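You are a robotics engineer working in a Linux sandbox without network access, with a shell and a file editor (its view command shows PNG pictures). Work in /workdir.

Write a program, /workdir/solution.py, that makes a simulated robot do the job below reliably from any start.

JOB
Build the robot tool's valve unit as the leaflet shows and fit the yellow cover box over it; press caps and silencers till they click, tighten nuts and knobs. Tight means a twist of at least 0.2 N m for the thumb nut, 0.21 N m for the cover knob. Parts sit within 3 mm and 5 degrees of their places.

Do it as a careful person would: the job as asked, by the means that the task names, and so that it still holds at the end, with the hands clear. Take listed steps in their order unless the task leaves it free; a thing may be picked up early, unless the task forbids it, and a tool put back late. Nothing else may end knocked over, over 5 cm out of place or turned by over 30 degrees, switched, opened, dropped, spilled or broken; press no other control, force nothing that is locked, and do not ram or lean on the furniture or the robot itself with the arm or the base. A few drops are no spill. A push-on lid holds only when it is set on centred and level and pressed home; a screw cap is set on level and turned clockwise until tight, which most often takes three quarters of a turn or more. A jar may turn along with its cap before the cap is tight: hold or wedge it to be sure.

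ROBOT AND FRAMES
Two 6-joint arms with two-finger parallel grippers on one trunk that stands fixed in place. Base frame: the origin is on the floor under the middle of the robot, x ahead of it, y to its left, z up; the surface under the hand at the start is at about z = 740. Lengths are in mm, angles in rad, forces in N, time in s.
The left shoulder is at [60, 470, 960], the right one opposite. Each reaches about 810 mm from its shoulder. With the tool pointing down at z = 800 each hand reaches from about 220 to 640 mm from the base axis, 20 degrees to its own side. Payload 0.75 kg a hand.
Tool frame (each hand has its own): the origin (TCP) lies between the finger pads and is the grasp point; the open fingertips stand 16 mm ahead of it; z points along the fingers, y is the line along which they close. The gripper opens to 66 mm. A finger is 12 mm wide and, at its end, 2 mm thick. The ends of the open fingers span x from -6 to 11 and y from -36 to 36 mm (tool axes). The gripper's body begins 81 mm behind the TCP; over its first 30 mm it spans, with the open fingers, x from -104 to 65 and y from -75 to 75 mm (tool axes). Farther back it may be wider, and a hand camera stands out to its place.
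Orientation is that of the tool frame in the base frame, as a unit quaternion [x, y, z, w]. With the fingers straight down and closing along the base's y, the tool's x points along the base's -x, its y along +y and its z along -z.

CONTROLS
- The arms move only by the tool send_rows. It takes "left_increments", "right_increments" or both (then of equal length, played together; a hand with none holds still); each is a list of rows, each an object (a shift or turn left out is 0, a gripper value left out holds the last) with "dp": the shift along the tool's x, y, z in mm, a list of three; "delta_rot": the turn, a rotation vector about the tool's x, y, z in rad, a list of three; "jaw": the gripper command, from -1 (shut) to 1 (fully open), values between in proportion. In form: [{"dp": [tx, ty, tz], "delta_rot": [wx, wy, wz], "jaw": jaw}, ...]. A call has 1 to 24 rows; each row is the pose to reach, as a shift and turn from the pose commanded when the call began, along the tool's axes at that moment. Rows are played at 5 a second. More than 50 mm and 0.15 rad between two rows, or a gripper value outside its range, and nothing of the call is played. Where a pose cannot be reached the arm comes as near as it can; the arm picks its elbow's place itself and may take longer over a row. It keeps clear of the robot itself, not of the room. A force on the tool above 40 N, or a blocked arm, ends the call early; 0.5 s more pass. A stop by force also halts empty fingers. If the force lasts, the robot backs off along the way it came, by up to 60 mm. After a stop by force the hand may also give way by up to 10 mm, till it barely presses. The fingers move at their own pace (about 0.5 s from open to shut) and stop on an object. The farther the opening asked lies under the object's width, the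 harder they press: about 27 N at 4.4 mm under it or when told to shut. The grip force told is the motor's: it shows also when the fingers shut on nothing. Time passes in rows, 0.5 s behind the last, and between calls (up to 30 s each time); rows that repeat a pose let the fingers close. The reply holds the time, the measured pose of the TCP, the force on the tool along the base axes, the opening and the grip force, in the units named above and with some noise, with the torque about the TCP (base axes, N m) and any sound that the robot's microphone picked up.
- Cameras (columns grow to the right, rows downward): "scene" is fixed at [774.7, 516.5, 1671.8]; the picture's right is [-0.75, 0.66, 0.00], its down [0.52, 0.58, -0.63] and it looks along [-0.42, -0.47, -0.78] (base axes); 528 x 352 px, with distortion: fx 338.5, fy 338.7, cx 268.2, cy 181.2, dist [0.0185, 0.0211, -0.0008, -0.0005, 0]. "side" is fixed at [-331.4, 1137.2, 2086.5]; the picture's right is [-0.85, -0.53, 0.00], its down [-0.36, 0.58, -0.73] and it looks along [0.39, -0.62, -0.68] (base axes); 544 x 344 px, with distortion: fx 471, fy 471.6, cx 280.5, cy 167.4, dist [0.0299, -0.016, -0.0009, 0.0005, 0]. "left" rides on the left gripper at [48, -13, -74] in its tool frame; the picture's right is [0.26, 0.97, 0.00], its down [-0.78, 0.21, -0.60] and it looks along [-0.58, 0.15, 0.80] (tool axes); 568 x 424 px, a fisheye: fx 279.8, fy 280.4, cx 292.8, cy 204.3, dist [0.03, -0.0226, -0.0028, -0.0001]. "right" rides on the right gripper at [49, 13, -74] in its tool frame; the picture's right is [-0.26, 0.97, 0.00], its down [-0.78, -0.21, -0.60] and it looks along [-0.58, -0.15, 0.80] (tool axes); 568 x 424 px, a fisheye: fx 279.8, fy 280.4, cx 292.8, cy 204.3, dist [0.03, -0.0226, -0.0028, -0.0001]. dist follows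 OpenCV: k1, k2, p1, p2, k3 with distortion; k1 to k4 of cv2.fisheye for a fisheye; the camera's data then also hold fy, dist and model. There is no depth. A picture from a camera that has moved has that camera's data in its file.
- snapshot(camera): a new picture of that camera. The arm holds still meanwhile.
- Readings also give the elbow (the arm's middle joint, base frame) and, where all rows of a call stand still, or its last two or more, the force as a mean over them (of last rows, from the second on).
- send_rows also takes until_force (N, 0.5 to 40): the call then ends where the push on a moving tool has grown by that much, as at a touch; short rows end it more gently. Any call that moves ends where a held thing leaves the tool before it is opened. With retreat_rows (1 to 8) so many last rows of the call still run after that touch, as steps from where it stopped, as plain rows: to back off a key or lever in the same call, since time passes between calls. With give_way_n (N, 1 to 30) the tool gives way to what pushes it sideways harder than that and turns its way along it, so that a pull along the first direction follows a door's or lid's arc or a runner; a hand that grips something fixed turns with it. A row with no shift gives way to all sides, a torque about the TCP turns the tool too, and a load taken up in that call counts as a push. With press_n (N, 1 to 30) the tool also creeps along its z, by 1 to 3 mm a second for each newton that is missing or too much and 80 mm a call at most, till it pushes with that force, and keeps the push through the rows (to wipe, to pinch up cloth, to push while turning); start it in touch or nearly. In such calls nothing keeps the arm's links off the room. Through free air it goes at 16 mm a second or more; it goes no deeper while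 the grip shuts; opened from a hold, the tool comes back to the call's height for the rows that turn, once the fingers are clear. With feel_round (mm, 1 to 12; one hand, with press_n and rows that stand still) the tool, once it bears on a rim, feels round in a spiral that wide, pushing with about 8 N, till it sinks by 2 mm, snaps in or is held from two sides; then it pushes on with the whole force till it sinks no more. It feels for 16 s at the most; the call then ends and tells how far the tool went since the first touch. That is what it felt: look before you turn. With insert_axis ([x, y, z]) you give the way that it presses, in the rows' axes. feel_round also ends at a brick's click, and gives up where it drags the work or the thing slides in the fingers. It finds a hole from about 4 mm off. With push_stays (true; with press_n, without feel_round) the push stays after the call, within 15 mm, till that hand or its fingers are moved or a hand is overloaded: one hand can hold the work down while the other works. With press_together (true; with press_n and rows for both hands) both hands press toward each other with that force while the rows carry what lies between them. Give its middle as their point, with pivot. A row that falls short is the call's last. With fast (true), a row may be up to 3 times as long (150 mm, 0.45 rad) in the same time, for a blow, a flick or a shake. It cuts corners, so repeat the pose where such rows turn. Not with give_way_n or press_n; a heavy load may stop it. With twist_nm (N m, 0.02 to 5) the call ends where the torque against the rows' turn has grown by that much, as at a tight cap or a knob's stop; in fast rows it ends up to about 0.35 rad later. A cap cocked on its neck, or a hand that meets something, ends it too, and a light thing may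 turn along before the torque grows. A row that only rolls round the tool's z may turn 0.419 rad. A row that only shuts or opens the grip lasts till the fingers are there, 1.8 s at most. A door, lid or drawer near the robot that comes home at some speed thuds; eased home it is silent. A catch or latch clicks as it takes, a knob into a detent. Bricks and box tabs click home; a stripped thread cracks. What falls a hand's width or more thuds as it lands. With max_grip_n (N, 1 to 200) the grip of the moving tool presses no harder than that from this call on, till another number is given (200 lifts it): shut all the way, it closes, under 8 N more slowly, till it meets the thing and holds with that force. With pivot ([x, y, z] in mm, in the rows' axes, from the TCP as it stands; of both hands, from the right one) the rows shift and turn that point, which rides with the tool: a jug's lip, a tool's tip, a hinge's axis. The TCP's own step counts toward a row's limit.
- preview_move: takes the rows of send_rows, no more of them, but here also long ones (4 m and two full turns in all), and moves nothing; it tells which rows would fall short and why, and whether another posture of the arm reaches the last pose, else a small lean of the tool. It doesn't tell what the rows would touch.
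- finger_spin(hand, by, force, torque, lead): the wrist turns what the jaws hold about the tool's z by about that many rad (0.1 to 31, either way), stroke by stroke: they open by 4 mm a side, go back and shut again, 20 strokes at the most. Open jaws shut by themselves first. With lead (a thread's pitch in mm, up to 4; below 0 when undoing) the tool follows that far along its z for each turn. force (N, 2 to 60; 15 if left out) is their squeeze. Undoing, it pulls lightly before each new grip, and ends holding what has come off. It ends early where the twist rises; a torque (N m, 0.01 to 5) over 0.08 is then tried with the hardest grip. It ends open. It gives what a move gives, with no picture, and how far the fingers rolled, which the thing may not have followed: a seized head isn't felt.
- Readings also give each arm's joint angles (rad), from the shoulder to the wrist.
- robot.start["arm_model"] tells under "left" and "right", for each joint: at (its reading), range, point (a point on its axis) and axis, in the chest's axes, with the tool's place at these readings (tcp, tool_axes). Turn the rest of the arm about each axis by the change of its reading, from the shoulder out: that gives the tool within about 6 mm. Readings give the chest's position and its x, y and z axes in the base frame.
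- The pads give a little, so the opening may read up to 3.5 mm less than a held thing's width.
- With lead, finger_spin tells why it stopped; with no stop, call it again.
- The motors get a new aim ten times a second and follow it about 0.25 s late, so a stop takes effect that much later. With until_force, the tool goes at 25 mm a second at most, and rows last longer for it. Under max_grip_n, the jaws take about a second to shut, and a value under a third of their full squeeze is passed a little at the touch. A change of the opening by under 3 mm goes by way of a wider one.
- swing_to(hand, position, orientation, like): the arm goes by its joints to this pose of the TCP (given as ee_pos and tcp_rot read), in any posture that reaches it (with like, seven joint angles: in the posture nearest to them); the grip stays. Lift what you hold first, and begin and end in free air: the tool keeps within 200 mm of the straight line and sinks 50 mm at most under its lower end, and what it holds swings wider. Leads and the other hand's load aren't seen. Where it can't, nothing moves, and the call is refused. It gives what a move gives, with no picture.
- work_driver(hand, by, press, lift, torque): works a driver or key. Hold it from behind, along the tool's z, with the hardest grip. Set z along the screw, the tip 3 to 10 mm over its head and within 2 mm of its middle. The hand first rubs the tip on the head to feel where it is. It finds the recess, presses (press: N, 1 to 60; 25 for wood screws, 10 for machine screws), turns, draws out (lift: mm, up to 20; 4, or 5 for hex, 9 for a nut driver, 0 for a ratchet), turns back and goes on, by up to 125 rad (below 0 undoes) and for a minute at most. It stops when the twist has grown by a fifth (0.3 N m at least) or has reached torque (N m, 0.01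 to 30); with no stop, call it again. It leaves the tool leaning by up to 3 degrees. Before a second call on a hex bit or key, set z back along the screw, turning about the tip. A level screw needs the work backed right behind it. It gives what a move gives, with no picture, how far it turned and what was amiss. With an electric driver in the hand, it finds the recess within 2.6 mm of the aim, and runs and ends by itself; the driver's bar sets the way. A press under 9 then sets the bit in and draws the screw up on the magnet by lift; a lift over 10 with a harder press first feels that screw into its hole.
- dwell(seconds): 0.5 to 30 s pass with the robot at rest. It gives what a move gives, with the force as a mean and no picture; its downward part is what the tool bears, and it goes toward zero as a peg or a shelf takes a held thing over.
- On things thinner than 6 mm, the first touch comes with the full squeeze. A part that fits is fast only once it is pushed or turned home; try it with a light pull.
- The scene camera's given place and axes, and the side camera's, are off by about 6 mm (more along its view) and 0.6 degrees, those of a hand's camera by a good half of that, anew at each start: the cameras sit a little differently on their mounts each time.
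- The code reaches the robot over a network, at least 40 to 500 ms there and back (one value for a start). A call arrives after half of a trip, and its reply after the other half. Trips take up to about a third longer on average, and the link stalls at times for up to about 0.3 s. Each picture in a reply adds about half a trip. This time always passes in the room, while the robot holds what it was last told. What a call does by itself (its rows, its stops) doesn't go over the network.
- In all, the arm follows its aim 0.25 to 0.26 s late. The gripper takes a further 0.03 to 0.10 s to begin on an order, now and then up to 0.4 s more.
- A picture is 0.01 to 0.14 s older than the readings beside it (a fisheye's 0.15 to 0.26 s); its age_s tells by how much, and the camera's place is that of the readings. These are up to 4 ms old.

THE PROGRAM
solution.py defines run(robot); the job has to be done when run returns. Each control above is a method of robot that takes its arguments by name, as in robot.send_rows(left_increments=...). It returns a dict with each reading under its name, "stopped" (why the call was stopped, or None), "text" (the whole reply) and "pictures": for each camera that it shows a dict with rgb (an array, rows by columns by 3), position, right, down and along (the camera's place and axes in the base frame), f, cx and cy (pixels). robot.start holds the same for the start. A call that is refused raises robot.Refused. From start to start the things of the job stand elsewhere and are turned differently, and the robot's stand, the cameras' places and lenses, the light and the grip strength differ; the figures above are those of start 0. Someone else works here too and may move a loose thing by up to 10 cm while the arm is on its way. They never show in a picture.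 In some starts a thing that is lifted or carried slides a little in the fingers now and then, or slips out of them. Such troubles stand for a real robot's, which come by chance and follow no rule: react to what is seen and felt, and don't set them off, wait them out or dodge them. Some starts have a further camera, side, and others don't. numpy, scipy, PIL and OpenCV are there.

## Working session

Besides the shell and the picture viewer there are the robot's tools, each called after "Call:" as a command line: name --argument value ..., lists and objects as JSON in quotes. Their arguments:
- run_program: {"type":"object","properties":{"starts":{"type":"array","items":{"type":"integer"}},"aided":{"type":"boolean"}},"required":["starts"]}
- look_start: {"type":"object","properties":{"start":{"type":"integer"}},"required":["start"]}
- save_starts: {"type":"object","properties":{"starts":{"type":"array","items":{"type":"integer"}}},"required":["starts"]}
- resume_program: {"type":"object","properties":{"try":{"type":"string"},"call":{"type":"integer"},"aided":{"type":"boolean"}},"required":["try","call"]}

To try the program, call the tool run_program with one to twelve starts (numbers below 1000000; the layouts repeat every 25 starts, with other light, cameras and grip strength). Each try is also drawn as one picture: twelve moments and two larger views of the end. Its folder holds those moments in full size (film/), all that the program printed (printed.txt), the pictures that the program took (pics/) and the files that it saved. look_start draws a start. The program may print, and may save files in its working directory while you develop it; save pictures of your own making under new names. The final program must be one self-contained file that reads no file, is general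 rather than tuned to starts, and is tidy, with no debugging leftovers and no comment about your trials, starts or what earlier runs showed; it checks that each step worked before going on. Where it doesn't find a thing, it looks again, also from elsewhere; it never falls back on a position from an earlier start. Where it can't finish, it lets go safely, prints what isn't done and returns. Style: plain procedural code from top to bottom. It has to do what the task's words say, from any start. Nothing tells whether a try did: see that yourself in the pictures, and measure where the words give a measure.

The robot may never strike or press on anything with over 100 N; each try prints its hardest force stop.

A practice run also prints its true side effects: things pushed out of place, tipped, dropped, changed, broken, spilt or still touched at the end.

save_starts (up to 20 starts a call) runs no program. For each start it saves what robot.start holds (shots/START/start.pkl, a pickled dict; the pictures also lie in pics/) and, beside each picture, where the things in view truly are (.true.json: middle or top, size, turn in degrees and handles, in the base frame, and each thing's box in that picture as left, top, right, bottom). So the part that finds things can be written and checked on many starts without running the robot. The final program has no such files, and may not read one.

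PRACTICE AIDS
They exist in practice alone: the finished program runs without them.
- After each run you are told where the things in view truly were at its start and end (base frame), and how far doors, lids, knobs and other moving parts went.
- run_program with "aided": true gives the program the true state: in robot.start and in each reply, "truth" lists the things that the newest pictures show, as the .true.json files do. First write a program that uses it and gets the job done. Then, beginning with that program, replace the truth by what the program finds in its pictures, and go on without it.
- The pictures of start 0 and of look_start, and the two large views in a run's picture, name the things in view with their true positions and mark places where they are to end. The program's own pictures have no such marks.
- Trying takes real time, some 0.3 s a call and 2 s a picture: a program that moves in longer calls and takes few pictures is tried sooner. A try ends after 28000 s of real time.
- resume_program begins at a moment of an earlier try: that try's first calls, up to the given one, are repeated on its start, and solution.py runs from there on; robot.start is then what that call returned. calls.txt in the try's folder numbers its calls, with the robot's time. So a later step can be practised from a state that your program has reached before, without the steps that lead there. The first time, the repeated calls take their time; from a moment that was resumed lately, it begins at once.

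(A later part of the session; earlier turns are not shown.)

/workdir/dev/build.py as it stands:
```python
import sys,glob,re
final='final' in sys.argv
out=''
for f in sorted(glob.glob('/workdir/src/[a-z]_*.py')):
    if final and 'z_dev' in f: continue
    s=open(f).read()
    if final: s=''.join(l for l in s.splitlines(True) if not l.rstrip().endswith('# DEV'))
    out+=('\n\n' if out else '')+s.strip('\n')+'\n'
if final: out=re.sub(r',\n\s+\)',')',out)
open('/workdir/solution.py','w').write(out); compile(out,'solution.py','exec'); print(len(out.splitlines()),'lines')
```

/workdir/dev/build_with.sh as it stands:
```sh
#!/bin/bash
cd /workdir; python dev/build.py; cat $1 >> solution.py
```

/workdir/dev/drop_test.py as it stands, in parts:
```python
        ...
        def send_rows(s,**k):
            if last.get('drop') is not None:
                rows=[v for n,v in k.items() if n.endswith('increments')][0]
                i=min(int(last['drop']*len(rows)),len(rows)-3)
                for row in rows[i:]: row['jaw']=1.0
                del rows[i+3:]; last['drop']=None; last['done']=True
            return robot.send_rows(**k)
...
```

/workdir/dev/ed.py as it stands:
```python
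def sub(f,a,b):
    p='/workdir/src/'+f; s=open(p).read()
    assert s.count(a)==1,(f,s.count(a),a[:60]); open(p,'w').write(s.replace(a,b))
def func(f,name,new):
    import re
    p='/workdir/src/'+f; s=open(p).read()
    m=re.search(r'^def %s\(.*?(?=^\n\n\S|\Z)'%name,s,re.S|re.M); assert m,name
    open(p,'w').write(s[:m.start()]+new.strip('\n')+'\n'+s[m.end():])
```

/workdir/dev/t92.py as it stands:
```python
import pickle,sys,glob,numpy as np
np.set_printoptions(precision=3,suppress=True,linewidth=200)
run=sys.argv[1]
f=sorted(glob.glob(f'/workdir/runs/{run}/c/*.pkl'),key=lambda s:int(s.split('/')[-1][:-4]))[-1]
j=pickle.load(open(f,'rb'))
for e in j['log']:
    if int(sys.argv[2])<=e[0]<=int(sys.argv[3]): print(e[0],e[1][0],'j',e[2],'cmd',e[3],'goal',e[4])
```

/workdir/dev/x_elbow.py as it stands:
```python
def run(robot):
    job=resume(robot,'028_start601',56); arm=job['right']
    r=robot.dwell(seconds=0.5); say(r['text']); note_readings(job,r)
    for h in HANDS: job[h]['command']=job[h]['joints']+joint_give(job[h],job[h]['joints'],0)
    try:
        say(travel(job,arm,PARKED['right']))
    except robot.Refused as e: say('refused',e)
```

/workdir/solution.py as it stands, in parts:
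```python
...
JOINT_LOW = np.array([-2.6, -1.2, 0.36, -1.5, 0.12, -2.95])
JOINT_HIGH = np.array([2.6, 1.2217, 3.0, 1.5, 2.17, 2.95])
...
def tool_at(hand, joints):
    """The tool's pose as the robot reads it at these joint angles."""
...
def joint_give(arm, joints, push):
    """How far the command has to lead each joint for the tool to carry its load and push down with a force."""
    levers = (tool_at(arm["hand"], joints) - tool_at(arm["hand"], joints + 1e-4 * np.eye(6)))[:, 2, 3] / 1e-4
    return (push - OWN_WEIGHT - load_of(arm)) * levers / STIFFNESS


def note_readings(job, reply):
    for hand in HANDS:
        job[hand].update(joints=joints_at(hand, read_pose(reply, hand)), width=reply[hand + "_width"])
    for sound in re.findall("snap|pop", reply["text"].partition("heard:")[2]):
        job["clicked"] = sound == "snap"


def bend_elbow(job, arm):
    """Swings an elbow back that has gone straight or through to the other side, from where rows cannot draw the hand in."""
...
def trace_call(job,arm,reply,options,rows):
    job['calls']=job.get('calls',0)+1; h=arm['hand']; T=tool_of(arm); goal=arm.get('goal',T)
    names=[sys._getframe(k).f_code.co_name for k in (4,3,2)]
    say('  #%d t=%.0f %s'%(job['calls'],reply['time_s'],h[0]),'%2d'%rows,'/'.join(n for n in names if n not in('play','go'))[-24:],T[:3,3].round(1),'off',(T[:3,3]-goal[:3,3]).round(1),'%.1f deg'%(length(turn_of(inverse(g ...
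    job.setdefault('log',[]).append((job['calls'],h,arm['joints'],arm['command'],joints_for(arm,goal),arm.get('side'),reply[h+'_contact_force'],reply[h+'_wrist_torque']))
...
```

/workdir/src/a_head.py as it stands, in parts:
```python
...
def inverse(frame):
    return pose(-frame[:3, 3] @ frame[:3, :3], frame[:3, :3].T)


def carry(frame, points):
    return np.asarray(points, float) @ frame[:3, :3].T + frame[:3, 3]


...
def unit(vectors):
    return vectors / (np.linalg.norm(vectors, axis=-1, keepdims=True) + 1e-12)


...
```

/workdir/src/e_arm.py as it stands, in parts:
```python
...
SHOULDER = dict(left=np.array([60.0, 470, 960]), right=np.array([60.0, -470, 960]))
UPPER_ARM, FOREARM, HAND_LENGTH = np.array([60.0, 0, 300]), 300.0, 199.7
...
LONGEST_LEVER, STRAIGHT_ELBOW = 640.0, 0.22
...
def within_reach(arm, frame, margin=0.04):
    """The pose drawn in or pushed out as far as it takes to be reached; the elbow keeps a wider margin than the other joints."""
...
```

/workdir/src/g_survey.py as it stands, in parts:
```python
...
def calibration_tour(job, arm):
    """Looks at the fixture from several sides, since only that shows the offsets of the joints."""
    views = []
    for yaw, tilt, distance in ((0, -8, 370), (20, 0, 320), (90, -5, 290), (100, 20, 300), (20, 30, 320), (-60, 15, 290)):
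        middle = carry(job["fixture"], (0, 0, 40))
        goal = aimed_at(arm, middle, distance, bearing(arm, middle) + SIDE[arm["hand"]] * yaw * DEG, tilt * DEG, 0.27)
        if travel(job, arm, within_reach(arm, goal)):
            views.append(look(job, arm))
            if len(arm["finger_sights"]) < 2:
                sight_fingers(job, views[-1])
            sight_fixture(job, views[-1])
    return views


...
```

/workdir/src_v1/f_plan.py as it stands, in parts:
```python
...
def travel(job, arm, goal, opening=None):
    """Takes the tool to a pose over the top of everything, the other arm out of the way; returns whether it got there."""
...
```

```bash
cd /workdir; cat dev/ed.py; cat > tmp/e.py <<'EOF'
exec(open('dev/ed.py').read())
func('e_arm','bend_elbow','''def bend_elbow(job, arm):
    """Swings an elbow back that has gone straight or through to the other side, from where rows cannot draw the hand in."""
    for bend in (0.7, 1.0, 1.3):
        joints = arm["joints"] + (bend - arm["joints"][2]) * np.array([0, -0.55, 1, 0, -0.45, 0])
        command = np.minimum(joints + joint_give(arm, joints, 0), JOINT_HIGH)
        goal = tool_at(arm["hand"], command)
        with contextlib.suppress(job["robot"].Refused):
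            reply = job["robot"].swing_to(hand=arm["hand"], position=goal[:3, 3].tolist(), like=np.insert(command, 2, 0).tolist(),
                                          orientation=Rotation.from_matrix(goal[:3, :3]).as_quat().tolist())
            arm.update(command=command, unsure=1.0)
            note_readings(job, reply)
            trace_call(job, arm, reply, "ELBOW %s" % reply[arm["hand"] + "_joint angles"], 0)  # DEV
            if reply[arm["hand"] + "_joint angles"][3] > JOINT_LOW[2]:
                return
''')
EOF
python tmp/e.py; dev/build_with.sh dev/x_elbow.py; grep -n "def bend_elbow" -A18 solution.py
```

```text
def sub(f,a,b):
    p='/workdir/src/'+f; s=open(p).read()
    assert s.count(a)==1,(f,s.count(a),a[:60]); open(p,'w').write(s.replace(a,b))
def func(f,name,new):
    import re
    p='/workdir/src/'+f; s=open(p).read()
    m=re.search(r'^def %s\(.*?(?=^\n\n\S|\Z)'%name,s,re.S|re.M); assert m,name
    open(p,'w').write(s[:m.start()]+new.strip('\n')+'\n'+s[m.end():])
2186 lines
788:def bend_elbow(job, arm):
789-    """Swings an elbow back that has gone straight or through to the other side, from where rows cannot draw the hand in."""
790-    joints = arm["joints"] + (0.46 - arm["joints"][2]) * np.array([0, -0.5, 1, 0, -0.5, 0])
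791-    arm.update(command=np.minimum(joints + joint_give(arm, joints, 0), JOINT_HIGH), unsure=1.0)
792-    goal = tool_at(arm["hand"], arm["command"])
793-    reply = job["robot"].swing_to(hand=arm["hand"], position=goal[:3, 3].tolist(), like=np.insert(arm["command"], 2, 0).tolist(),
794-                                  orientation=Rotation.from_matrix(goal[:3, :3]).as_quat().tolist())
795-    note_readings(job, reply)
796-    trace_call(job, arm, reply, "ELBOW %s" % reply[arm["hand"] + "_joint angles"], 0)  # DEV
797-
798-
799-def send(job, arm, steps, **options):
800-    """Plays rows with one hand and notes where the arms have got to."""
801-    rows = [dict(dp=step[:3, 3].tolist(), delta_rot=turn_of(step).tolist(), jaw=2 * arm["opening"] / OPEN - 1) for step in steps]
802-    reply = job["robot"].send_rows(**{arm["hand"] + "_increments": rows}, **options)
803-    note_readings(job, reply)
804-    trace_call(job, arm, reply, options, len(rows))  # DEV
805-    reply["short"] = bool(reply["stopped"]) or "out of reach" in reply["text"]
806-    if reply["short"]:Traceback (most recent call last):
  File "/workdir/tmp/e.py", line 2, in <module>
    func('e_arm','bend_elbow','''def bend_elbow(job, arm):
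    ~~~~^^^^^^^^^^^^^^^^^^^^^^^^^^^^^^^^^^^^^^^^^^^^^^^^^^
        """Swings an elbow back that has gone straight or through to the other side, from where rows cannot draw the hand in."""
        ^^^^^^^^^^^^^^^^^^^^^^^^^^^^^^^^^^^^^^^^^^^^^^^^^^^^^^^^^^^^^^^^^^^^^^^^^^^^^^^^^^^^^^^^^^^^^^^^^^^^^^^^^^^^^^^^^^^^^^^^
    ...<11 lines>...
                    return
                    ^^^^^^
    ''')
    ^^^^
  File "<string>", line 6, in func
FileNotFoundError: [Errno 2] No such file or directory: '/workdir/src/e_arm'
```

```bash
cd /workdir; sed -i "s/func('e_arm',/func('e_arm.py',/" tmp/e.py; python tmp/e.py; dev/build_with.sh dev/x_elbow.py; grep -n "def bend_elbow" -A16 solution.py
```

```text
2191 lines
788:def bend_elbow(job, arm):
789-    """Swings an elbow back that has gone straight or through to the other side, from where rows cannot draw the hand in."""
790-    for bend in (0.7, 1.0, 1.3):
791-        joints = arm["joints"] + (bend - arm["joints"][2]) * np.array([0, -0.55, 1, 0, -0.45, 0])
792-        command = np.minimum(joints + joint_give(arm, joints, 0), JOINT_HIGH)
793-        goal = tool_at(arm["hand"], command)
794-        with contextlib.suppress(job["robot"].Refused):
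795-            reply = job["robot"].swing_to(hand=arm["hand"], position=goal[:3, 3].tolist(), like=np.insert(command, 2, 0).tolist(),
796-                                          orientation=Rotation.from_matrix(goal[:3, :3]).as_quat().tolist())
797-            arm.update(command=command, unsure=1.0)
798-            note_readings(job, reply)
799-            trace_call(job, arm, reply, "ELBOW %s" % reply[arm["hand"] + "_joint angles"], 0)  # DEV
800-            if reply[arm["hand"] + "_joint angles"][3] > JOINT_LOW[2]:
801-                return
802-
803-
804-def send(job, arm, steps, **options):
```

Call:
resume_program --try "028_start601" --call 35

```text
start 601: the program ran to its end; ended at 93 s after 9 calls; force stops 1, the hardest at 40 N; side effects: none; picture: runs/031_start601/film.png
truly, at the start (base frame, mm): air valve middle [416.0, 479.0, 774.0], turned -70.0 degrees; solenoid coil middle [627.0, 370.0, 752.0], turned -122.0 degrees; air valve middle [408.0, 415.0, 774.0], turned -93.0 degrees; solenoid coil middle [453.0, 351.0, 752.0], turned 12.0 degrees; air valve middle [633.0, 502.0, 774.0], turned 5.0 degrees; solenoid coil middle [610.0, 235.0, 752.0], turned -13.0 degrees; blanking block middle [624.0, 141.0, 758.0], turned -58.0 degrees; clamp bar middle [305.0, 309.0, 756.0], turned -118.0 degrees; yellow cover middle [531.0, -329.0, 815.0], turned -58.0 degrees; coil cap middle [286.0, 157.0, 746.0], turned 48.0 degrees; coil cap middle [416.0, 587.0, 746.0], turned -135.0 degrees; coil cap middle [350.0, 427.0, 746.0], turned 148.0 degrees; thumb nut middle [287.0, -44.0, 747.0], turned -35.0 degrees; exhaust silencer middle [566.0, 6.0, 759.0], turned 102.0 degrees; cover knob middle [439.0, -78.0, 749.0], turned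 -157.0 degrees; thumb nut middle [273.0, 56.0, 747.0], turned -72.0 degrees
truly, at the end (base frame, mm): air valve middle [416.0, 479.0, 774.0], turned -70.0 degrees; solenoid coil middle [627.0, 370.0, 752.0], turned -122.0 degrees; air valve middle [408.0, 415.0, 774.0], turned -93.0 degrees; solenoid coil middle [453.0, 351.0, 752.0], turned 12.0 degrees; air valve middle [633.0, 502.0, 774.0], turned 5.0 degrees; solenoid coil middle [610.0, 235.0, 752.0], turned -13.0 degrees; blanking block middle [624.0, 141.0, 758.0], turned -58.0 degrees; clamp bar middle [305.0, 309.0, 756.0], turned -118.0 degrees; yellow cover middle [531.0, -329.0, 815.0], turned -58.0 degrees; coil cap middle [286.0, 157.0, 746.0], turned 48.0 degrees; coil cap middle [416.0, 587.0, 746.0], turned -135.0 degrees; coil cap middle [350.0, 427.0, 746.0], turned 148.0 degrees; thumb nut middle [287.0, -44.0, 747.0], turned -35.0 degrees; exhaust silencer middle [566.0, 6.0, 759.0], turned 102.0 degrees; cover knob middle [439.0, -78.0, 749.0], turned -157.0 degrees; thumb nut middle [273.0, 56.0, 747.0], turned -72.0 degrees
```

```bash
cd /workdir; tail -n +23 runs/031_start601/trace.txt
```

```text
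  #58 t=78 r  0 travel/send [ 372.5  -24.1 1030.2] off [ 82.5 475.9  20.2] 28.1 deg F [ 8. 10. 10.] Tz -0.09 w 66.0 g 0.0 ELBOW [0.909, 0.988, 0.0, 0.033, 0.173, 2.11, 1.395]  
  #59 t=80 r  0 travel/send [ 368.8  -29.8 1030.3] off [ 78.8 470.2  20.3] 28.8 deg F [7. 9. 7.] Tz -0.08 w 66.0 g 0.1 ELBOW [0.909, 0.988, 0.0, 0.033, 0.173, 2.143, 1.408]  
  #60 t=81 r  0 travel/send [ 363.4  -33.4 1030.7] off [ 73.4 466.6  20.7] 30.0 deg F [6. 6. 5.] Tz -0.08 w 66.0 g 0.0 ELBOW [0.911, 0.99, 0.0, 0.031, 0.183, 2.173, 1.436]  
  #61 t=86 r 22 run/travel [ 576.7 -466.7 1067.6] off [286.7  33.3  57.6] 5.1 deg F [32. -1. 20.] Tz -0.07 w 66.0 g 0.0  stopped in row 22 (right hand): the force on the tool passed its limit at 40 N (the readings are from after the stop); the commanded pose is now the measured one 
  #62 t=88 r  0 travel/send [ 569.6 -465.1 1065.2] off [279.6  34.9  55.2] 7.1 deg F [ -2.   0. -10.] Tz 0.04 w 66.0 g 0.2 ELBOW [-0.024, 0.873, 0.0, 0.145, 0.12, 2.211, 0.035]  
  #63 t=90 r  0 travel/send [ 521.  -463.6 1059.2] off [231.   36.4  49.2] 8.0 deg F [20. -1.  6.] Tz 0.04 w 66.0 g 0.0 ELBOW [-0.026, 0.426, 0.0, 0.981, 0.115, 1.827, 0.019]  
  #64 t=93 r 11 run/travel [ 289.8 -500.6 1010. ] off [-0.2 -0.6  0. ] 0.3 deg F [ 8. -0.  3.] Tz -0.02 w 66.0 g 0.0   
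True
```

```bash
cd /workdir; python dev/t92.py 028_start601 30 36 2>&1 | cut -c1-220; cat > tmp/e.py <<'EOF'
exec(open('dev/ed.py').read())
func('e_arm.py','bend_elbow','''def bend_elbow(job, arm):
    """Brings back an elbow that has gone through to the other side, from where the hand cannot be drawn in: out to full stretch, then in."""
    for bend in (STRAIGHT_ELBOW, 1.0) * 3:
        joints = arm["joints"] + (bend - arm["joints"][2]) * np.array([0, -0.55, 1, 0, -0.45, 0])
        command = np.minimum(joints + joint_give(arm, joints, 0), JOINT_HIGH)
        goal = tool_at(arm["hand"], command)
        with contextlib.suppress(job["robot"].Refused):
            reply = job["robot"].swing_to(hand=arm["hand"], position=goal[:3, 3].tolist(), like=np.insert(command, 2, 0).tolist(),
                                          orientation=Rotation.from_matrix(goal[:3, :3]).as_quat().tolist())
            arm.update(command=command, unsure=1.0)
            note_readings(job, reply)
            trace_call(job, arm, reply, "ELBOW %s" % reply[arm["hand"] + "_joint angles"], 0)  # DEV
            if reply[arm["hand"] + "_joint angles"][3] > JOINT_LOW[2]:
                return
''')
EOF
python tmp/e.py; dev/build_with.sh dev/x_elbow.py
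```

```text
30 r j [0.998 0.83  0.353 0.064 1.918 0.316] cmd [1.003 0.765 0.51  0.062 1.868 0.315] goal [1.001 0.773 0.508 0.066 1.872 0.314]
32 r j [0.963 0.852 0.324 0.131 1.885 1.161] cmd [0.946 0.768 0.55  0.157 1.799 1.497] goal [0.949 0.804 0.549 0.153 1.802 1.494]
33 r j [0.952 0.851 0.34  0.151 1.893 1.336] cmd [0.946 0.768 0.55  0.157 1.799 1.497] goal [0.949 0.804 0.549 0.153 1.802 1.494]
34 r j [0.952 0.881 0.329 0.154 1.908 1.39 ] cmd [0.946 0.768 0.55  0.157 1.799 1.497] goal [0.949 0.804 0.549 0.153 1.802 1.494]
36 r j [ 1.218  0.965  0.336 -0.272  1.992  1.812] cmd [ 1.221  0.92   0.404 -0.278  1.957  1.824] goal [ 1.219  0.927  0.402 -0.274  1.953  1.821]
2191 lines
```

Call:
resume_program --try "028_start601" --call 35

```text
start 601: the program ran to its end; ended at 100 s after 12 calls; force stops 1, the hardest at 40 N; side effects: none; picture: runs/032_start601/film.png
truly, at the start (base frame, mm): air valve middle [416.0, 479.0, 774.0], turned -70.0 degrees; solenoid coil middle [627.0, 370.0, 752.0], turned -122.0 degrees; air valve middle [408.0, 415.0, 774.0], turned -93.0 degrees; solenoid coil middle [453.0, 351.0, 752.0], turned 12.0 degrees; air valve middle [633.0, 502.0, 774.0], turned 5.0 degrees; solenoid coil middle [610.0, 235.0, 752.0], turned -13.0 degrees; blanking block middle [624.0, 141.0, 758.0], turned -58.0 degrees; clamp bar middle [305.0, 309.0, 756.0], turned -118.0 degrees; yellow cover middle [531.0, -329.0, 815.0], turned -58.0 degrees; coil cap middle [286.0, 157.0, 746.0], turned 48.0 degrees; coil cap middle [416.0, 587.0, 746.0], turned -135.0 degrees; coil cap middle [350.0, 427.0, 746.0], turned 148.0 degrees; thumb nut middle [287.0, -44.0, 747.0], turned -35.0 degrees; exhaust silencer middle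 [566.0, 6.0, 759.0], turned 102.0 degrees; cover knob middle [439.0, -78.0, 749.0], turned -157.0 degrees; thumb nut middle [273.0, 56.0, 747.0], turned -72.0 degrees
truly, at the end (base frame, mm): air valve middle [416.0, 479.0, 774.0], turned -70.0 degrees; solenoid coil middle [627.0, 370.0, 752.0], turned -122.0 degrees; air valve middle [408.0, 415.0, 774.0], turned -93.0 degrees; solenoid coil middle [453.0, 351.0, 752.0], turned 12.0 degrees; air valve middle [633.0, 502.0, 774.0], turned 5.0 degrees; solenoid coil middle [610.0, 235.0, 752.0], turned -13.0 degrees; blanking block middle [624.0, 141.0, 758.0], turned -58.0 degrees; clamp bar middle [305.0, 309.0, 756.0], turned -118.0 degrees; yellow cover middle [531.0, -329.0, 815.0], turned -58.0 degrees; coil cap middle [286.0, 157.0, 746.0], turned 48.0 degrees; coil cap middle [416.0, 587.0, 746.0], turned -135.0 degrees; coil cap middle [350.0, 427.0, 746.0], turned 148.0 degrees; thumb nut middle [287.0, -44.0, 747.0], turned -35.0 degrees; exhaust silencer middle [566.0, 6.0, 759.0], turned 102.0 degrees; cover knob middle [439.0, -78.0, 749.0], turned -157.0 degrees; thumb nut middle [273.0, 56.0, 747.0], turned -72.0 degrees
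```

```bash
cd /workdir; tail -n +22 runs/032_start601/trace.txt
```

```text
  #57 t=76 r 22 run/travel [ 379.1  -17.2 1018.7] off [ 89.1 482.8   8.7] 27.2 deg F [3. 4. 2.] Tz -0.02 w 66.0 g 0.1   right hand out of reach, approached as far as the arm can: row 1 (row 1: joint 3 at its end (1 is at the shoulder); short by 12.0 mm and 0.017 rad)
  #58 t=78 r  0 travel/send [ 381.2  -14.1 1007.1] off [ 91.2 485.9  -2.9] 27.0 deg F [ -7.  -9. -12.] Tz 0.06 w 66.0 g 0.0 ELBOW [0.909, 1.0, 0.0, 0.096, 0.162, 2.032, 1.36]  
  #59 t=80 r  0 travel/send [ 370.1  -27.  1023.9] off [ 80.1 473.   13.9] 28.6 deg F [ 9. 11. 10.] Tz -0.09 w 66.0 g 0.1 ELBOW [0.909, 1.0, 0.0, 0.033, 0.176, 2.131, 1.405]  
  #60 t=82 r  0 travel/send [ 373.3  -23.9 1011.9] off [ 83.3 476.1   1.9] 28.4 deg F [ -6.  -9. -12.] Tz 0.01 w 66.0 g 0.1 ELBOW [0.909, 0.99, 0.0, 0.103, 0.168, 2.087, 1.388]  
  #61 t=84 r  0 travel/send [ 363.8  -35.  1029.3] off [ 73.8 465.   19.3] 29.8 deg F [ 9. 10. 11.] Tz -0.09 w 66.0 g 0.0 ELBOW [0.909, 0.991, 0.0, 0.033, 0.182, 2.18, 1.428]  
  #62 t=86 r  0 travel/send [ 366.6  -32.  1017.4] off [ 76.6 468.    7.4] 29.6 deg F [ -8. -10. -13.] Tz 0.07 w 66.0 g 0.2 ELBOW [0.909, 0.993, 0.0, 0.077, 0.176, 2.149, 1.415]  
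  #63 t=88 r  0 travel/send [ 358.4  -39.5 1033.7] off [ 68.4 460.5  23.7] 30.5 deg F [ 9. 11. 10.] Tz -0.08 w 66.0 g 0.0 ELBOW [0.909, 0.984, 0.0, 0.033, 0.194, 2.211, 1.447]  
  #64 t=93 r 21 run/travel [ 576.4 -468.1 1069.3] off [286.4  31.9  59.3] 4.8 deg F [12.  0.  7.] Tz -0.07 w 66.0 g 0.0  stopped in row 21 (right hand): the force on the tool passed its limit at 40 N (the readings are from after the stop); the commanded pose is now the measured one 
  #65 t=94 r  0 travel/send [ 580.9 -466.6 1058.8] off [290.9  33.4  48.8] 5.0 deg F [ -6.   0. -10.] Tz 0.08 w 66.0 g 0.0 ELBOW [-0.026, 0.888, 0.0, 0.136, 0.115, 2.164, 0.009]  
  #66 t=96 r  0 travel/send [ 533.  -464.6 1052.7] off [243.   35.4  42.7] 6.4 deg F [21. -1.  6.] Tz 0.01 w 66.0 g 0.0 ELBOW [-0.028, 0.438, 0.0, 0.981, 0.113, 1.775, 0.002]  
  #67 t=100 r 11 run/travel [ 289.5 -500.4 1010.4] off [-0.5 -0.4  0.4] 0.4 deg F [ 9. -1.  4.] Tz -0.02 w 66.0 g 0.0   
True
```

```bash
cd /workdir; cat > tmp/e.py <<'EOF'
exec(open('dev/ed.py').read())
func('e_arm.py','bend_elbow','''def bend_elbow(job, arm):
    """Brings back an elbow that has gone through to the other side, from where the hand cannot be drawn in: out to full stretch, then in."""
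    robot, hand = job["robot"], arm["hand"]
    tool = tool_at(hand, arm["joints"])
    outward = -unit(carry(inverse(tool), SHOULDER[hand]) + HAND_LENGTH * Z)
    joints = arm["joints"] + (1.0 - arm["joints"][2]) * np.array([0, -0.55, 1, 0, -0.45, 0])
    command = np.minimum(joints + joint_give(arm, joints, 0), JOINT_HIGH)
    goal = tool_at(hand, command)
    for stretch in (15, 25, 40):
        reply = robot.send_rows(**{hand + "_increments": [dict(dp=(outward * stretch).tolist())] * 3})
        note_readings(job, reply); trace_call(job, arm, reply, "OUT %s" % reply[hand + "_joint angles"], 0)  # DEV
        with contextlib.suppress(robot.Refused):
            reply = robot.swing_to(hand=hand, position=goal[:3, 3].tolist(), like=np.insert(command, 2, 0).tolist(),
                                   orientation=Rotation.from_matrix(goal[:3, :3]).as_quat().tolist())
        arm.update(command=command, unsure=1.0)
        note_readings(job, reply)
        trace_call(job, arm, reply, "ELBOW %s" % reply[hand + "_joint angles"], 0)  # DEV
        if reply[hand + "_joint angles"][3] > JOINT_LOW[2]:
            return
''')
EOF
python tmp/e.py; dev/build_with.sh dev/x_elbow.py
```

```text
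2196 lines
```

Call:
resume_program --try "028_start601" --call 35

```text
start 601: the program ran to its end; ended at 97 s after 12 calls; force stops 1, the hardest at 40 N; side effects: none; picture: runs/033_start601/film.png
truly, at the start (base frame, mm): air valve middle [416.0, 479.0, 774.0], turned -70.0 degrees; solenoid coil middle [627.0, 370.0, 752.0], turned -122.0 degrees; air valve middle [408.0, 415.0, 774.0], turned -93.0 degrees; solenoid coil middle [453.0, 351.0, 752.0], turned 12.0 degrees; air valve middle [633.0, 502.0, 774.0], turned 5.0 degrees; solenoid coil middle [610.0, 235.0, 752.0], turned -13.0 degrees; blanking block middle [624.0, 141.0, 758.0], turned -58.0 degrees; clamp bar middle [305.0, 309.0, 756.0], turned -118.0 degrees; yellow cover middle [531.0, -329.0, 815.0], turned -58.0 degrees; coil cap middle [286.0, 157.0, 746.0], turned 48.0 degrees; coil cap middle [416.0, 587.0, 746.0], turned -135.0 degrees; coil cap middle [350.0, 427.0, 746.0], turned 148.0 degrees; thumb nut middle [287.0, -44.0, 747.0], turned -35.0 degrees; exhaust silencer middle [566.0, 6.0, 759.0], turned 102.0 degrees; cover knob middle [439.0, -78.0, 749.0], turned -157.0 degrees; thumb nut middle [273.0, 56.0, 747.0], turned -72.0 degrees
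truly, at the end (base frame, mm): air valve middle [416.0, 479.0, 774.0], turned -70.0 degrees; solenoid coil middle [627.0, 370.0, 752.0], turned -122.0 degrees; air valve middle [408.0, 415.0, 774.0], turned -93.0 degrees; solenoid coil middle [453.0, 351.0, 752.0], turned 12.0 degrees; air valve middle [633.0, 502.0, 774.0], turned 5.0 degrees; solenoid coil middle [610.0, 235.0, 752.0], turned -13.0 degrees; blanking block middle [624.0, 141.0, 758.0], turned -58.0 degrees; clamp bar middle [305.0, 309.0, 756.0], turned -118.0 degrees; yellow cover middle [531.0, -329.0, 815.0], turned -58.0 degrees; coil cap middle [286.0, 157.0, 746.0], turned 48.0 degrees; coil cap middle [416.0, 587.0, 746.0], turned -135.0 degrees; coil cap middle [350.0, 427.0, 746.0], turned 148.0 degrees; thumb nut middle [287.0, -44.0, 747.0], turned -35.0 degrees; exhaust silencer middle [566.0, 6.0, 759.0], turned 102.0 degrees; cover knob middle [439.0, -78.0, 749.0], turned -157.0 degrees; thumb nut middle [273.0, 56.0, 747.0], turned -72.0 degrees
```

```bash
cd /workdir; tail -n +22 runs/033_start601/trace.txt; sed -n 1,200p runs/028_start601/trace.txt | grep -n "#2[3-9]\|#3[0-5]" | cut -c1-330
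```

```text
  #57 t=76 r 22 run/travel [ 379.5  -16.6 1015.8] off [ 89.5 483.4   5.8] 27.5 deg F [ 2.  3. -2.] Tz -0.06 w 66.0 g 0.0   right hand out of reach, approached as far as the arm can: row 1 (row 1: joint 3 at its end (1 is at the shoulder); short by 12.0 mm and 0.017 rad)
  #58 t=77 r  0 travel/send [ 380.   -14.5 1011.7] off [ 90.  485.5   1.7] 27.4 deg F [-1. -2. -7.] Tz 0.06 w 66.0 g 0.0 OUT [0.909, 0.958, 0.0, 0.166, 0.164, 2.002, 1.36]  right hand out of reach, approached as far as the arm can: row 1 (row 1: the arm is stretched; short by 13.0 mm and 0.0 rad)
  #59 t=79 r  0 travel/send [ 369.9  -28.  1030.3] off [ 79.9 472.   20.3] 28.7 deg F [ 9. 11. 10.] Tz -0.09 w 66.0 g 0.1 ELBOW [0.909, 0.988, 0.0, 0.033, 0.176, 2.133, 1.407]  
  #60 t=81 r  0 travel/send [ 369.9  -28.  1030.3] off [ 79.9 472.   20.3] 28.7 deg F [ 9.  9. 10.] Tz -0.13 w 66.0 g 0.1 OUT [0.909, 0.988, 0.0, 0.033, 0.176, 2.133, 1.407]  
  #61 t=82 r  0 travel/send [ 369.8  -27.9 1030.3] off [ 79.8 472.1  20.3] 28.7 deg F [ 7. 10.  9.] Tz -0.03 w 66.0 g 0.1 ELBOW [0.909, 0.99, 0.0, 0.031, 0.176, 2.133, 1.407]  
  #62 t=84 r  0 travel/send [ 371.3  -25.5 1030.4] off [ 81.3 474.5  20.4] 29.7 deg F [2. 3. 2.] Tz 0.05 w 66.0 g 0.2 OUT [0.909, 0.99, 0.0, 0.031, 0.176, 2.119, 1.424]  
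  #63 t=86 r  0 travel/send [ 371.4  -25.4 1030.7] off [ 81.4 474.6  20.7] 29.7 deg F [2. 3. 1.] Tz 0.06 w 66.0 g 0.0 ELBOW [0.909, 0.988, 0.0, 0.031, 0.176, 2.119, 1.424]  
  #64 t=91 r 22 run/travel [ 576.3 -463.9 1069.7] off [286.3  36.1  59.7] 4.3 deg F [10.  1.  5.] Tz -0.09 w 66.0 g 0.1  stopped in row 22 (right hand): the force on the tool passed its limit at 40 N (the readings are from after the stop); the commanded pose is now the measured one 
  #65 t=92 r  0 travel/send [ 578.2 -462.3 1064.5] off [288.2  37.7  54.5] 4.5 deg F [-10.   0. -12.] Tz 0.03 w 66.0 g 0.1 OUT [-0.017, 0.901, 0.0, 0.089, 0.115, 2.192, 0.014]  right hand out of reach, approached as far as the arm can: row 1 (row 1: the arm is stretched; short by 13.0 mm and 0.0 rad)
  #66 t=94 r  0 travel/send [ 530.4 -462.1 1061.3] off [240.4  37.9  51.3] 5.2 deg F [20. -1.  6.] Tz 0.03 w 66.0 g 0.1 ELBOW [-0.019, 0.419, 0.0, 0.983, 0.106, 1.775, -0.002]  
  #67 t=97 r 11 run/travel [ 289.5 -500.2 1010. ] off [-0.5 -0.2  0. ] 0.2 deg F [ 8. -0.  4.] Tz -0.01 w 66.0 g 0.1   
True
32:  #23 picture 10 left
34:  #24 t=56 l 12 survey_tour/travel [ 246.6  516.  1009.2] off [-0.9 -0.2 -0.8] 0.1 deg F [8. 1. 4.] Tz -0.01 w 66.3 g 0.0   
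35:  #25 picture 11 left
37:  #26 t=59 l  3 travel/travel [ 289.9  500.6 1008.7] off [-0.1  0.6 -1.3] 0.2 deg F [-8. -1. -4.] Tz 0.05 w 66.3 g 0.1   
38:  #27 t=64 r 20 calibration_tour/travel [ 325.   -52.3 1072.3] off [0.1 5.4 6.5] 1.0 deg F [4. 7. 3.] Tz 0.1 w 66.0 g 0.0   
39:  #28 picture 12 right
42:  #29 t=68 r  5 calibration_tour/travel [ 352.9   -8.1 1053.7] off [ 4.8  3.5 39.9] 5.8 deg F [-2. -2.  2.] Tz -0.04 w 66.0 g 0.0   
43:  #30 t=69 r  3 calibration_tour/travel [ 354.9   -4.  1027.7] off [ 6.9  7.7 13.8] 3.0 deg F [ 8. 10. 10.] Tz 0.09 w 66.0 g 0.0   
44:  #31 picture 13 right
47:  #32 t=73 r 14 calibration_tour/travel [ 363.7    2.9 1025.2] off [ 3.2 10.6 38.7] 21.1 deg F [-3. -4. -6.] Tz -0.03 w 66.0 g 0.1   right hand out of reach, approached as far as the arm can: row 10 (row 10: joint 3 at its end (1 is at the shoulder); short by 4.0 mm and 0.052 rad)
48:  #33 t=75 r  5 calibration_tour/travel [ 364.    -1.  1020.7] off [ 3.5  6.7 34.2] 10.7 deg F [ 8. 12.  9.] Tz -0.05 w 66.0 g 0.1   right hand out of reach, approached as far as the arm can: row 3 (row 3: joint 3 at its end (1 is at the shoulder); short by 11.0 mm and 0.087 rad)
49:  #34 t=76 r  3 calibration_tour/travel [ 363.2   -0.8 1007.5] off [ 2.7  6.9 21.1] 7.2 deg F [-5. -7. -7.] Tz 0.08 w 66.0 g 0.1   right hand out of reach, approached as far as the arm can: row 1 (row 1: joint 3 at its end (1 is at the shoulder); short by 6.0 mm and 0.035 rad)
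50:  #35 picture 14 right
```

```bash
cd /workdir; cat > tmp/e.py <<'EOF'
exec(open('dev/ed.py').read())
func('e_arm.py','bend_elbow','''def bend_elbow(job, arm):
    """Brings back an elbow that has gone through to the other side, from where the hand cannot be drawn in: out to full stretch, then in."""
    hand = arm["hand"]
    for stretch in range(4, 24, 2):
        inward = unit(carry(inverse(tool_at(hand, arm["joints"])), SHOULDER[hand]) + HAND_LENGTH * Z)
        reply = job["robot"].send_rows(**{hand + "_increments": [dict(dp=(inward * way).tolist()) for way in (-stretch, -stretch, 25, 25)]})
        note_readings(job, reply)
        trace_call(job, arm, reply, "ELBOW %s" % reply[hand + "_joint angles"], 0)  # DEV
        if reply[hand + "_joint angles"][3] > JOINT_LOW[2]:
            break
    arm.update(command=arm["joints"] + joint_give(arm, arm["joints"], 0), unsure=5.0)
''')
EOF
python tmp/e.py; dev/build_with.sh dev/x_elbow.py
```

```text
2188 lines
```

Call:
resume_program --try "028_start601" --call 35

```text
start 601: the program ran to its end; ended at 104 s after 16 calls; force stops 1, the hardest at 40 N; side effects: none; picture: runs/034_start601/film.png
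truly, at the start (base frame, mm): air valve middle [416.0, 479.0, 774.0], turned -70.0 degrees; solenoid coil middle [627.0, 370.0, 752.0], turned -122.0 degrees; air valve middle [408.0, 415.0, 774.0], turned -93.0 degrees; solenoid coil middle [453.0, 351.0, 752.0], turned 12.0 degrees; air valve middle [633.0, 502.0, 774.0], turned 5.0 degrees; solenoid coil middle [610.0, 235.0, 752.0], turned -13.0 degrees; blanking block middle [624.0, 141.0, 758.0], turned -58.0 degrees; clamp bar middle [305.0, 309.0, 756.0], turned -118.0 degrees; yellow cover middle [531.0, -329.0, 815.0], turned -58.0 degrees; coil cap middle [286.0, 157.0, 746.0], turned 48.0 degrees; coil cap middle [416.0, 587.0, 746.0], turned -135.0 degrees; coil cap middle [350.0, 427.0, 746.0], turned 148.0 degrees; thumb nut middle [287.0, -44.0, 747.0], turned -35.0 degrees; exhaust silencer middle [566.0, 6.0, 759.0], turned 102.0 degrees; cover knob middle [439.0, -78.0, 749.0], turned -157.0 degrees; thumb nut middle [273.0, 56.0, 747.0], turned -72.0 degrees
truly, at the end (base frame, mm): air valve middle [416.0, 479.0, 774.0], turned -70.0 degrees; solenoid coil middle [627.0, 370.0, 752.0], turned -122.0 degrees; air valve middle [408.0, 415.0, 774.0], turned -93.0 degrees; solenoid coil middle [453.0, 351.0, 752.0], turned 12.0 degrees; air valve middle [633.0, 502.0, 774.0], turned 5.0 degrees; solenoid coil middle [610.0, 235.0, 752.0], turned -13.0 degrees; blanking block middle [624.0, 141.0, 758.0], turned -58.0 degrees; clamp bar middle [305.0, 309.0, 756.0], turned -118.0 degrees; yellow cover middle [531.0, -329.0, 815.0], turned -58.0 degrees; coil cap middle [286.0, 157.0, 746.0], turned 48.0 degrees; coil cap middle [416.0, 587.0, 746.0], turned -135.0 degrees; coil cap middle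 [350.0, 427.0, 746.0], turned 148.0 degrees; thumb nut middle [287.0, -44.0, 747.0], turned -35.0 degrees; exhaust silencer middle [566.0, 6.0, 759.0], turned 102.0 degrees; cover knob middle [439.0, -78.0, 749.0], turned -157.0 degrees; thumb nut middle [273.0, 56.0, 747.0], turned -72.0 degrees
```

```bash
cd /workdir; tail -n +22 runs/034_start601/trace.txt
```

```text
  #57 t=76 r 22 run/travel [ 379.4  -16.4 1011.1] off [ 89.4 483.6   1.1] 27.5 deg F [ -9. -12. -15.] Tz 0.05 w 66.0 g 0.0   right hand out of reach, approached as far as the arm can: row 1 (row 1: joint 3 at its end (1 is at the shoulder); short by 12.0 mm and 0.017 rad)
  #58 t=78 r  0 travel/send [ 377.   -20.2 1024.2] off [ 87.  479.8  14.2] 26.9 deg F [ 9. 11. 11.] Tz -0.09 w 66.0 g 0.0 ELBOW [0.909, 1.0, 0.0, 0.033, 0.166, 2.086, 1.368]  
  #59 t=80 r  0 travel/send [ 373.1  -26.  1021.2] off [ 83.1 474.   11.2] 26.7 deg F [ 8. 11. 10.] Tz -0.09 w 66.0 g 0.1 ELBOW [0.909, 1.005, 0.0, 0.033, 0.166, 2.122, 1.368]  
  #60 t=81 r  0 travel/send [ 373.1  -26.  1021.2] off [ 83.1 474.   11.2] 26.7 deg F [8. 9. 9.] Tz -0.08 w 66.0 g 0.0 ELBOW [0.909, 1.005, 0.0, 0.031, 0.166, 2.122, 1.368]  
  #61 t=83 r  0 travel/send [ 373.   -26.  1021.1] off [ 83.  474.   11.1] 26.7 deg F [7. 9. 8.] Tz -0.07 w 66.0 g 0.0 ELBOW [0.909, 1.005, 0.0, 0.031, 0.166, 2.122, 1.368]  
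  #62 t=85 r  0 travel/send [ 373.   -25.9 1021. ] off [ 83.  474.1  11. ] 26.7 deg F [4. 6. 3.] Tz 0.01 w 66.0 g 0.1 ELBOW [0.909, 1.007, 0.0, 0.03, 0.166, 2.122, 1.368] stopped in row 4 (right hand): the arm was blocked; the commanded pose is now the measured one 
  #63 t=86 r  0 travel/send [ 374.5  -23.9 1011.2] off [ 84.5 476.1   1.2] 27.0 deg F [ -8. -10. -14.] Tz 0.05 w 66.0 g 0.0 ELBOW [0.909, 1.004, 0.0, 0.073, 0.164, 2.098, 1.367]  right hand out of reach, approached as far as the arm can: row 1 (row 1: the arm is stretched; short by 11.0 mm and 0.0 rad)
  #64 t=88 r  0 travel/send [ 374.5  -23.9 1011.5] off [ 84.5 476.1   1.5] 27.0 deg F [ -8. -10. -13.] Tz 0.04 w 66.0 g 0.0 ELBOW [0.909, 1.004, 0.0, 0.075, 0.164, 2.098, 1.367]  right hand out of reach, approached as far as the arm can: row 1 (row 1: the arm is stretched; short by 16.0 mm and 0.0 rad)
  #65 t=89 r  0 travel/send [ 374.5  -23.9 1011.7] off [ 84.5 476.1   1.7] 27.1 deg F [ -8.  -9. -12.] Tz 0.08 w 66.0 g 0.1 ELBOW [0.909, 1.002, 0.0, 0.075, 0.164, 2.098, 1.367]  right hand out of reach, approached as far as the arm can: row 1 (row 1: the arm is stretched; short by 18.0 mm and 0.0 rad)
  #66 t=90 r  0 travel/send [ 374.2  -24.  1011.9] off [ 84.2 476.    1.9] 27.0 deg F [ -8.  -9. -11.] Tz 0.08 w 66.0 g 0.0 ELBOW [0.909, 1.002, 0.0, 0.075, 0.164, 2.098, 1.367]  right hand out of reach, approached as far as the arm can: row 1 (row 1: the arm is stretched; short by 20.0 mm and 0.0 rad)
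  #67 t=91 r  0 travel/send [ 374.4  -23.8 1010.8] off [ 84.4 476.2   0.8] 26.9 deg F [ -7. -10. -12.] Tz 0.07 w 66.0 g 0.0 ELBOW [0.909, 0.998, 0.0, 0.086, 0.164, 2.093, 1.363]  right hand out of reach, approached as far as the arm can: row 1 (row 1: the arm is stretched; short by 22.0 mm and 0.0 rad)
  #68 t=96 r 21 run/travel [ 575.4 -465.7 1073.1] off [285.4  34.3  63.1] 4.9 deg F [9. 1. 3.] Tz -0.09 w 66.0 g 0.0  stopped in row 21 (right hand): the force on the tool passed its limit at 40 N (the readings are from after the stop); the commanded pose is now the measured one 
  #69 t=98 r  0 travel/send [ 572.7 -465.8 1079.3] off [282.7  34.2  69.3] 4.5 deg F [10.  0.  9.] Tz -0.09 w 66.0 g 0.0 ELBOW [-0.03, 0.88, 0.0, 0.073, 0.131, 2.21, 0.01]  
  #70 t=100 r  0 travel/send [ 536.6 -466.4 1048.8] off [246.6  33.6  38.8] 4.0 deg F [16. -1.  6.] Tz 0.04 w 66.0 g 0.1 ELBOW [-0.03, 0.428, 0.0, 1.012, 0.112, 1.728, -0.049]  
  #71 t=103 r 11 run/travel [ 286.8 -501.  1010. ] off [-3.2 -1.  -0. ] 0.1 deg F [ 8. -1.  4.] Tz 0.02 w 66.0 g 0.1   
True
```

```bash
cd /workdir; cat > tmp/e.py <<'EOF'
exec(open('dev/ed.py').read())
func('e_arm.py','bend_elbow','''def bend_elbow(job, arm):
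    """Frees an elbow that has gone through straight, from where the hand cannot be drawn in: up, round to the front, and in."""
    for posture in ((arm["joints"][0], 0.8, STRAIGHT_ELBOW), (0, 0.8, STRAIGHT_ELBOW), (0, 0.4, 1.0)):
        arm.update(command=np.r_[posture, arm["joints"][3:]], unsure=1.0)
        goal = tool_at(arm["hand"], arm["command"])
        reply = job["robot"].swing_to(hand=arm["hand"], position=goal[:3, 3].tolist(), like=np.insert(arm["command"], 2, 0).tolist(),
                                      orientation=Rotation.from_matrix(goal[:3, :3]).as_quat().tolist())
        note_readings(job, reply)
        trace_call(job, arm, reply, "ELBOW %s" % reply[arm["hand"] + "_joint angles"], 0)  # DEV
''')
EOF
python tmp/e.py; dev/build_with.sh dev/x_elbow.py
```

```text
2186 lines
```

Call:
resume_program --try "028_start601" --call 35

```text
start 601: the program ran to its end; ended at 86 s after 6 calls; force stops 0; side effects: none; picture: runs/035_start601/film.png
truly, at the start (base frame, mm): air valve middle [416.0, 479.0, 774.0], turned -70.0 degrees; solenoid coil middle [627.0, 370.0, 752.0], turned -122.0 degrees; air valve middle [408.0, 415.0, 774.0], turned -93.0 degrees; solenoid coil middle [453.0, 351.0, 752.0], turned 12.0 degrees; air valve middle [633.0, 502.0, 774.0], turned 5.0 degrees; solenoid coil middle [610.0, 235.0, 752.0], turned -13.0 degrees; blanking block middle [624.0, 141.0, 758.0], turned -58.0 degrees; clamp bar middle [305.0, 309.0, 756.0], turned -118.0 degrees; yellow cover middle [531.0, -329.0, 815.0], turned -58.0 degrees; coil cap middle [286.0, 157.0, 746.0], turned 48.0 degrees; coil cap middle [416.0, 587.0, 746.0], turned -135.0 degrees; coil cap middle [350.0, 427.0, 746.0], turned 148.0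 degrees; thumb nut middle [287.0, -44.0, 747.0], turned -35.0 degrees; exhaust silencer middle [566.0, 6.0, 759.0], turned 102.0 degrees; cover knob middle [439.0, -78.0, 749.0], turned -157.0 degrees; thumb nut middle [273.0, 56.0, 747.0], turned -72.0 degrees
truly, at the end (base frame, mm): air valve middle [416.0, 479.0, 774.0], turned -70.0 degrees; solenoid coil middle [627.0, 370.0, 752.0], turned -122.0 degrees; air valve middle [408.0, 415.0, 774.0], turned -93.0 degrees; solenoid coil middle [453.0, 351.0, 752.0], turned 12.0 degrees; air valve middle [633.0, 502.0, 774.0], turned 5.0 degrees; solenoid coil middle [610.0, 235.0, 752.0], turned -13.0 degrees; blanking block middle [624.0, 141.0, 758.0], turned -58.0 degrees; clamp bar middle [305.0, 309.0, 756.0], turned -118.0 degrees; yellow cover middle [531.0, -329.0, 815.0], turned -58.0 degrees; coil cap middle [286.0, 157.0, 746.0], turned 48.0 degrees; coil cap middle [416.0, 587.0, 746.0], turned -135.0 degrees; coil cap middle [350.0, 427.0, 746.0], turned 148.0 degrees; thumb nut middle [287.0, -44.0, 747.0], turned -35.0 degrees; exhaust silencer middle [566.0, 6.0, 759.0], turned 102.0 degrees; cover knob middle [439.0, -78.0, 749.0], turned -157.0 degrees; thumb nut middle [273.0, 56.0, 747.0], turned -72.0 degrees
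```

```bash
cd /workdir; tail -n +22 runs/035_start601/trace.txt
```

```text
  #57 t=76 r 22 run/travel [ 379.2  -16.5 1013.6] off [ 89.2 483.5   3.6] 27.2 deg F [ 2.  3. -2.] Tz -0.03 w 66.0 g 0.0   right hand out of reach, approached as far as the arm can: row 1 (row 1: joint 3 at its end (1 is at the shoulder); short by 12.0 mm and 0.017 rad)
  #58 t=77 r  0 travel/send [ 381.7  -13.3 1061.7] off [ 91.7 486.7  51.7] 28.5 deg F [ 1.  1. -4.] Tz 0.06 w 66.0 g 0.0 ELBOW [0.909, 0.857, 0.0, 0.192, 0.157, 1.944, 1.351]  
  #59 t=80 r  0 travel/send [ 615.7 -445.6 1066.6] off [325.7  54.4  56.6] 79.6 deg F [ 4.  0. -4.] Tz -0.06 w 66.0 g 0.2 ELBOW [-0.003, 0.82, 0.0, 0.253, 0.154, 1.922, 1.349]  
  #60 t=82 r  0 travel/send [ 502.7 -446.3 1054.3] off [212.7  53.7  44.3] 80.3 deg F [20.  0.  5.] Tz 0.06 w 66.0 g 0.1 ELBOW [-0.002, 0.431, 0.0, 1.0, 0.154, 1.906, 1.344]  
  #61 t=86 r 15 run/travel [ 289.4 -500.3 1010.2] off [-0.6 -0.3  0.2] 0.2 deg F [ 8. -1.  4.] Tz -0.04 w 66.0 g 0.1   
True
```

```bash
cd /workdir; cat > tmp/e.py <<'EOF'
exec(open('dev/ed.py').read())
func('e_arm.py','bend_elbow','''def bend_elbow(job, arm):
    """Frees an elbow that has gone through straight, from where the hand cannot be drawn in: up, round to the front, and in."""
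    for posture in ((arm["joints"][0], 0.8, STRAIGHT_ELBOW), (0, 0.8, STRAIGHT_ELBOW), (0, 0.4, 1.0)):
        command = np.r_[posture, arm["joints"][3:]]
        goal = tool_at(arm["hand"], command)
        with contextlib.suppress(job["robot"].Refused):
            reply = job["robot"].swing_to(hand=arm["hand"], position=goal[:3, 3].tolist(), like=np.insert(command, 2, 0).tolist(),
                                          orientation=Rotation.from_matrix(goal[:3, :3]).as_quat().tolist())
            arm.update(command=command, unsure=1.0)
            note_readings(job, reply)
            trace_call(job, arm, reply, "ELBOW %s" % reply[arm["hand"] + "_joint angles"], 0)  # DEV
''')
sub('g_survey.py','if travel(job, arm, within_reach(arm, goal)):','if travel(job, arm, within_reach(arm, goal, 0.06)):')
EOF
python tmp/e.py; python dev/build.py; cp -r src src_v9; (python dev/dry.py 0 1 11 13 > tmp/dry_a.txt 2>&1 &) ; python dev/dry.py 7 12 18 22 > tmp/dry_b.txt 2>&1; sleep 20; tail -n 30 tmp/dry_a.txt tmp/dry_b.txt | cut -c1-250
```

```text
2188 lines
==> tmp/dry_a.txt <==
0 [383. -50.] alve l8>8@360,190(9.0) | knob r0>0@230,-60(10.2)  elbow 1.15 24s
1 [436.  97.] ncer l40>40(5.6) |  nut l8>8s135(5.5) | over r0>0@270,-60(10.9) | knob r8>8@250,70(8.2) | knob r35>35s90(10.5) elbow 1.02 26s
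11 [ 431. -201.] ncer l0>0@280,-30(5.5) | ncer l0>0@280,-29(5.5) | alve l0>0@359,19(6.2) | alve l35>35@310,-10(8.5) | lock l40>40@310,-9(9.5) | coil l0>0@310,-9(6.2) | cap r35>35(5.2)  elbow 1.03 20s
13 [482. 103.] alve l24>24@290,-30(9.9) |  nut r35>35s90(11.0) | knob l41>41@310,229(16.5) | over r0>0@269,-40(11.3) | over l33>33(6.2) | knob r45>45s90(12.7) elbow 1.12 22s

==> tmp/dry_b.txt <==
7 [ 383. -153.] alve l0>0@360,49(6.3) | alve l0>0@239,30(6.5) | coil l30>30@329,49(7.3) | cap l35>35(5.4) | cap l0>0@330,50(7.0) | knob r30>30s300(6.7) elbow 1.19 19s
12 [428. 103.] ncerL l20>20@239,-70(14.5) | ncerL l50>45(7.0) | lock l40>40@300,-80(9.7) | knob l8>8@239,240(10.6) | over r0>0@269,-60(10.4) | knob r35>35s90(10.7) elbow 1.05 28s
18 [444. 104.] alveL l35>55@260,-50(10.2) |  nut l8>8s135(5.7) | knob l30>30@259,250(9.3) | knob l46>46@260,129(19.8) | over r0>0@280,-50(10.6) | knob l30>30s90(10.2) elbow 1.08 28s
22 [432. 102.] alve l16>16(5.6) |  nut r24>24s105(9.5) | knob l24>24@249,240(9.1) | over r16>16@270,-59(14.9) | knob r35>35s90(10.7) elbow 1.01 22s
```

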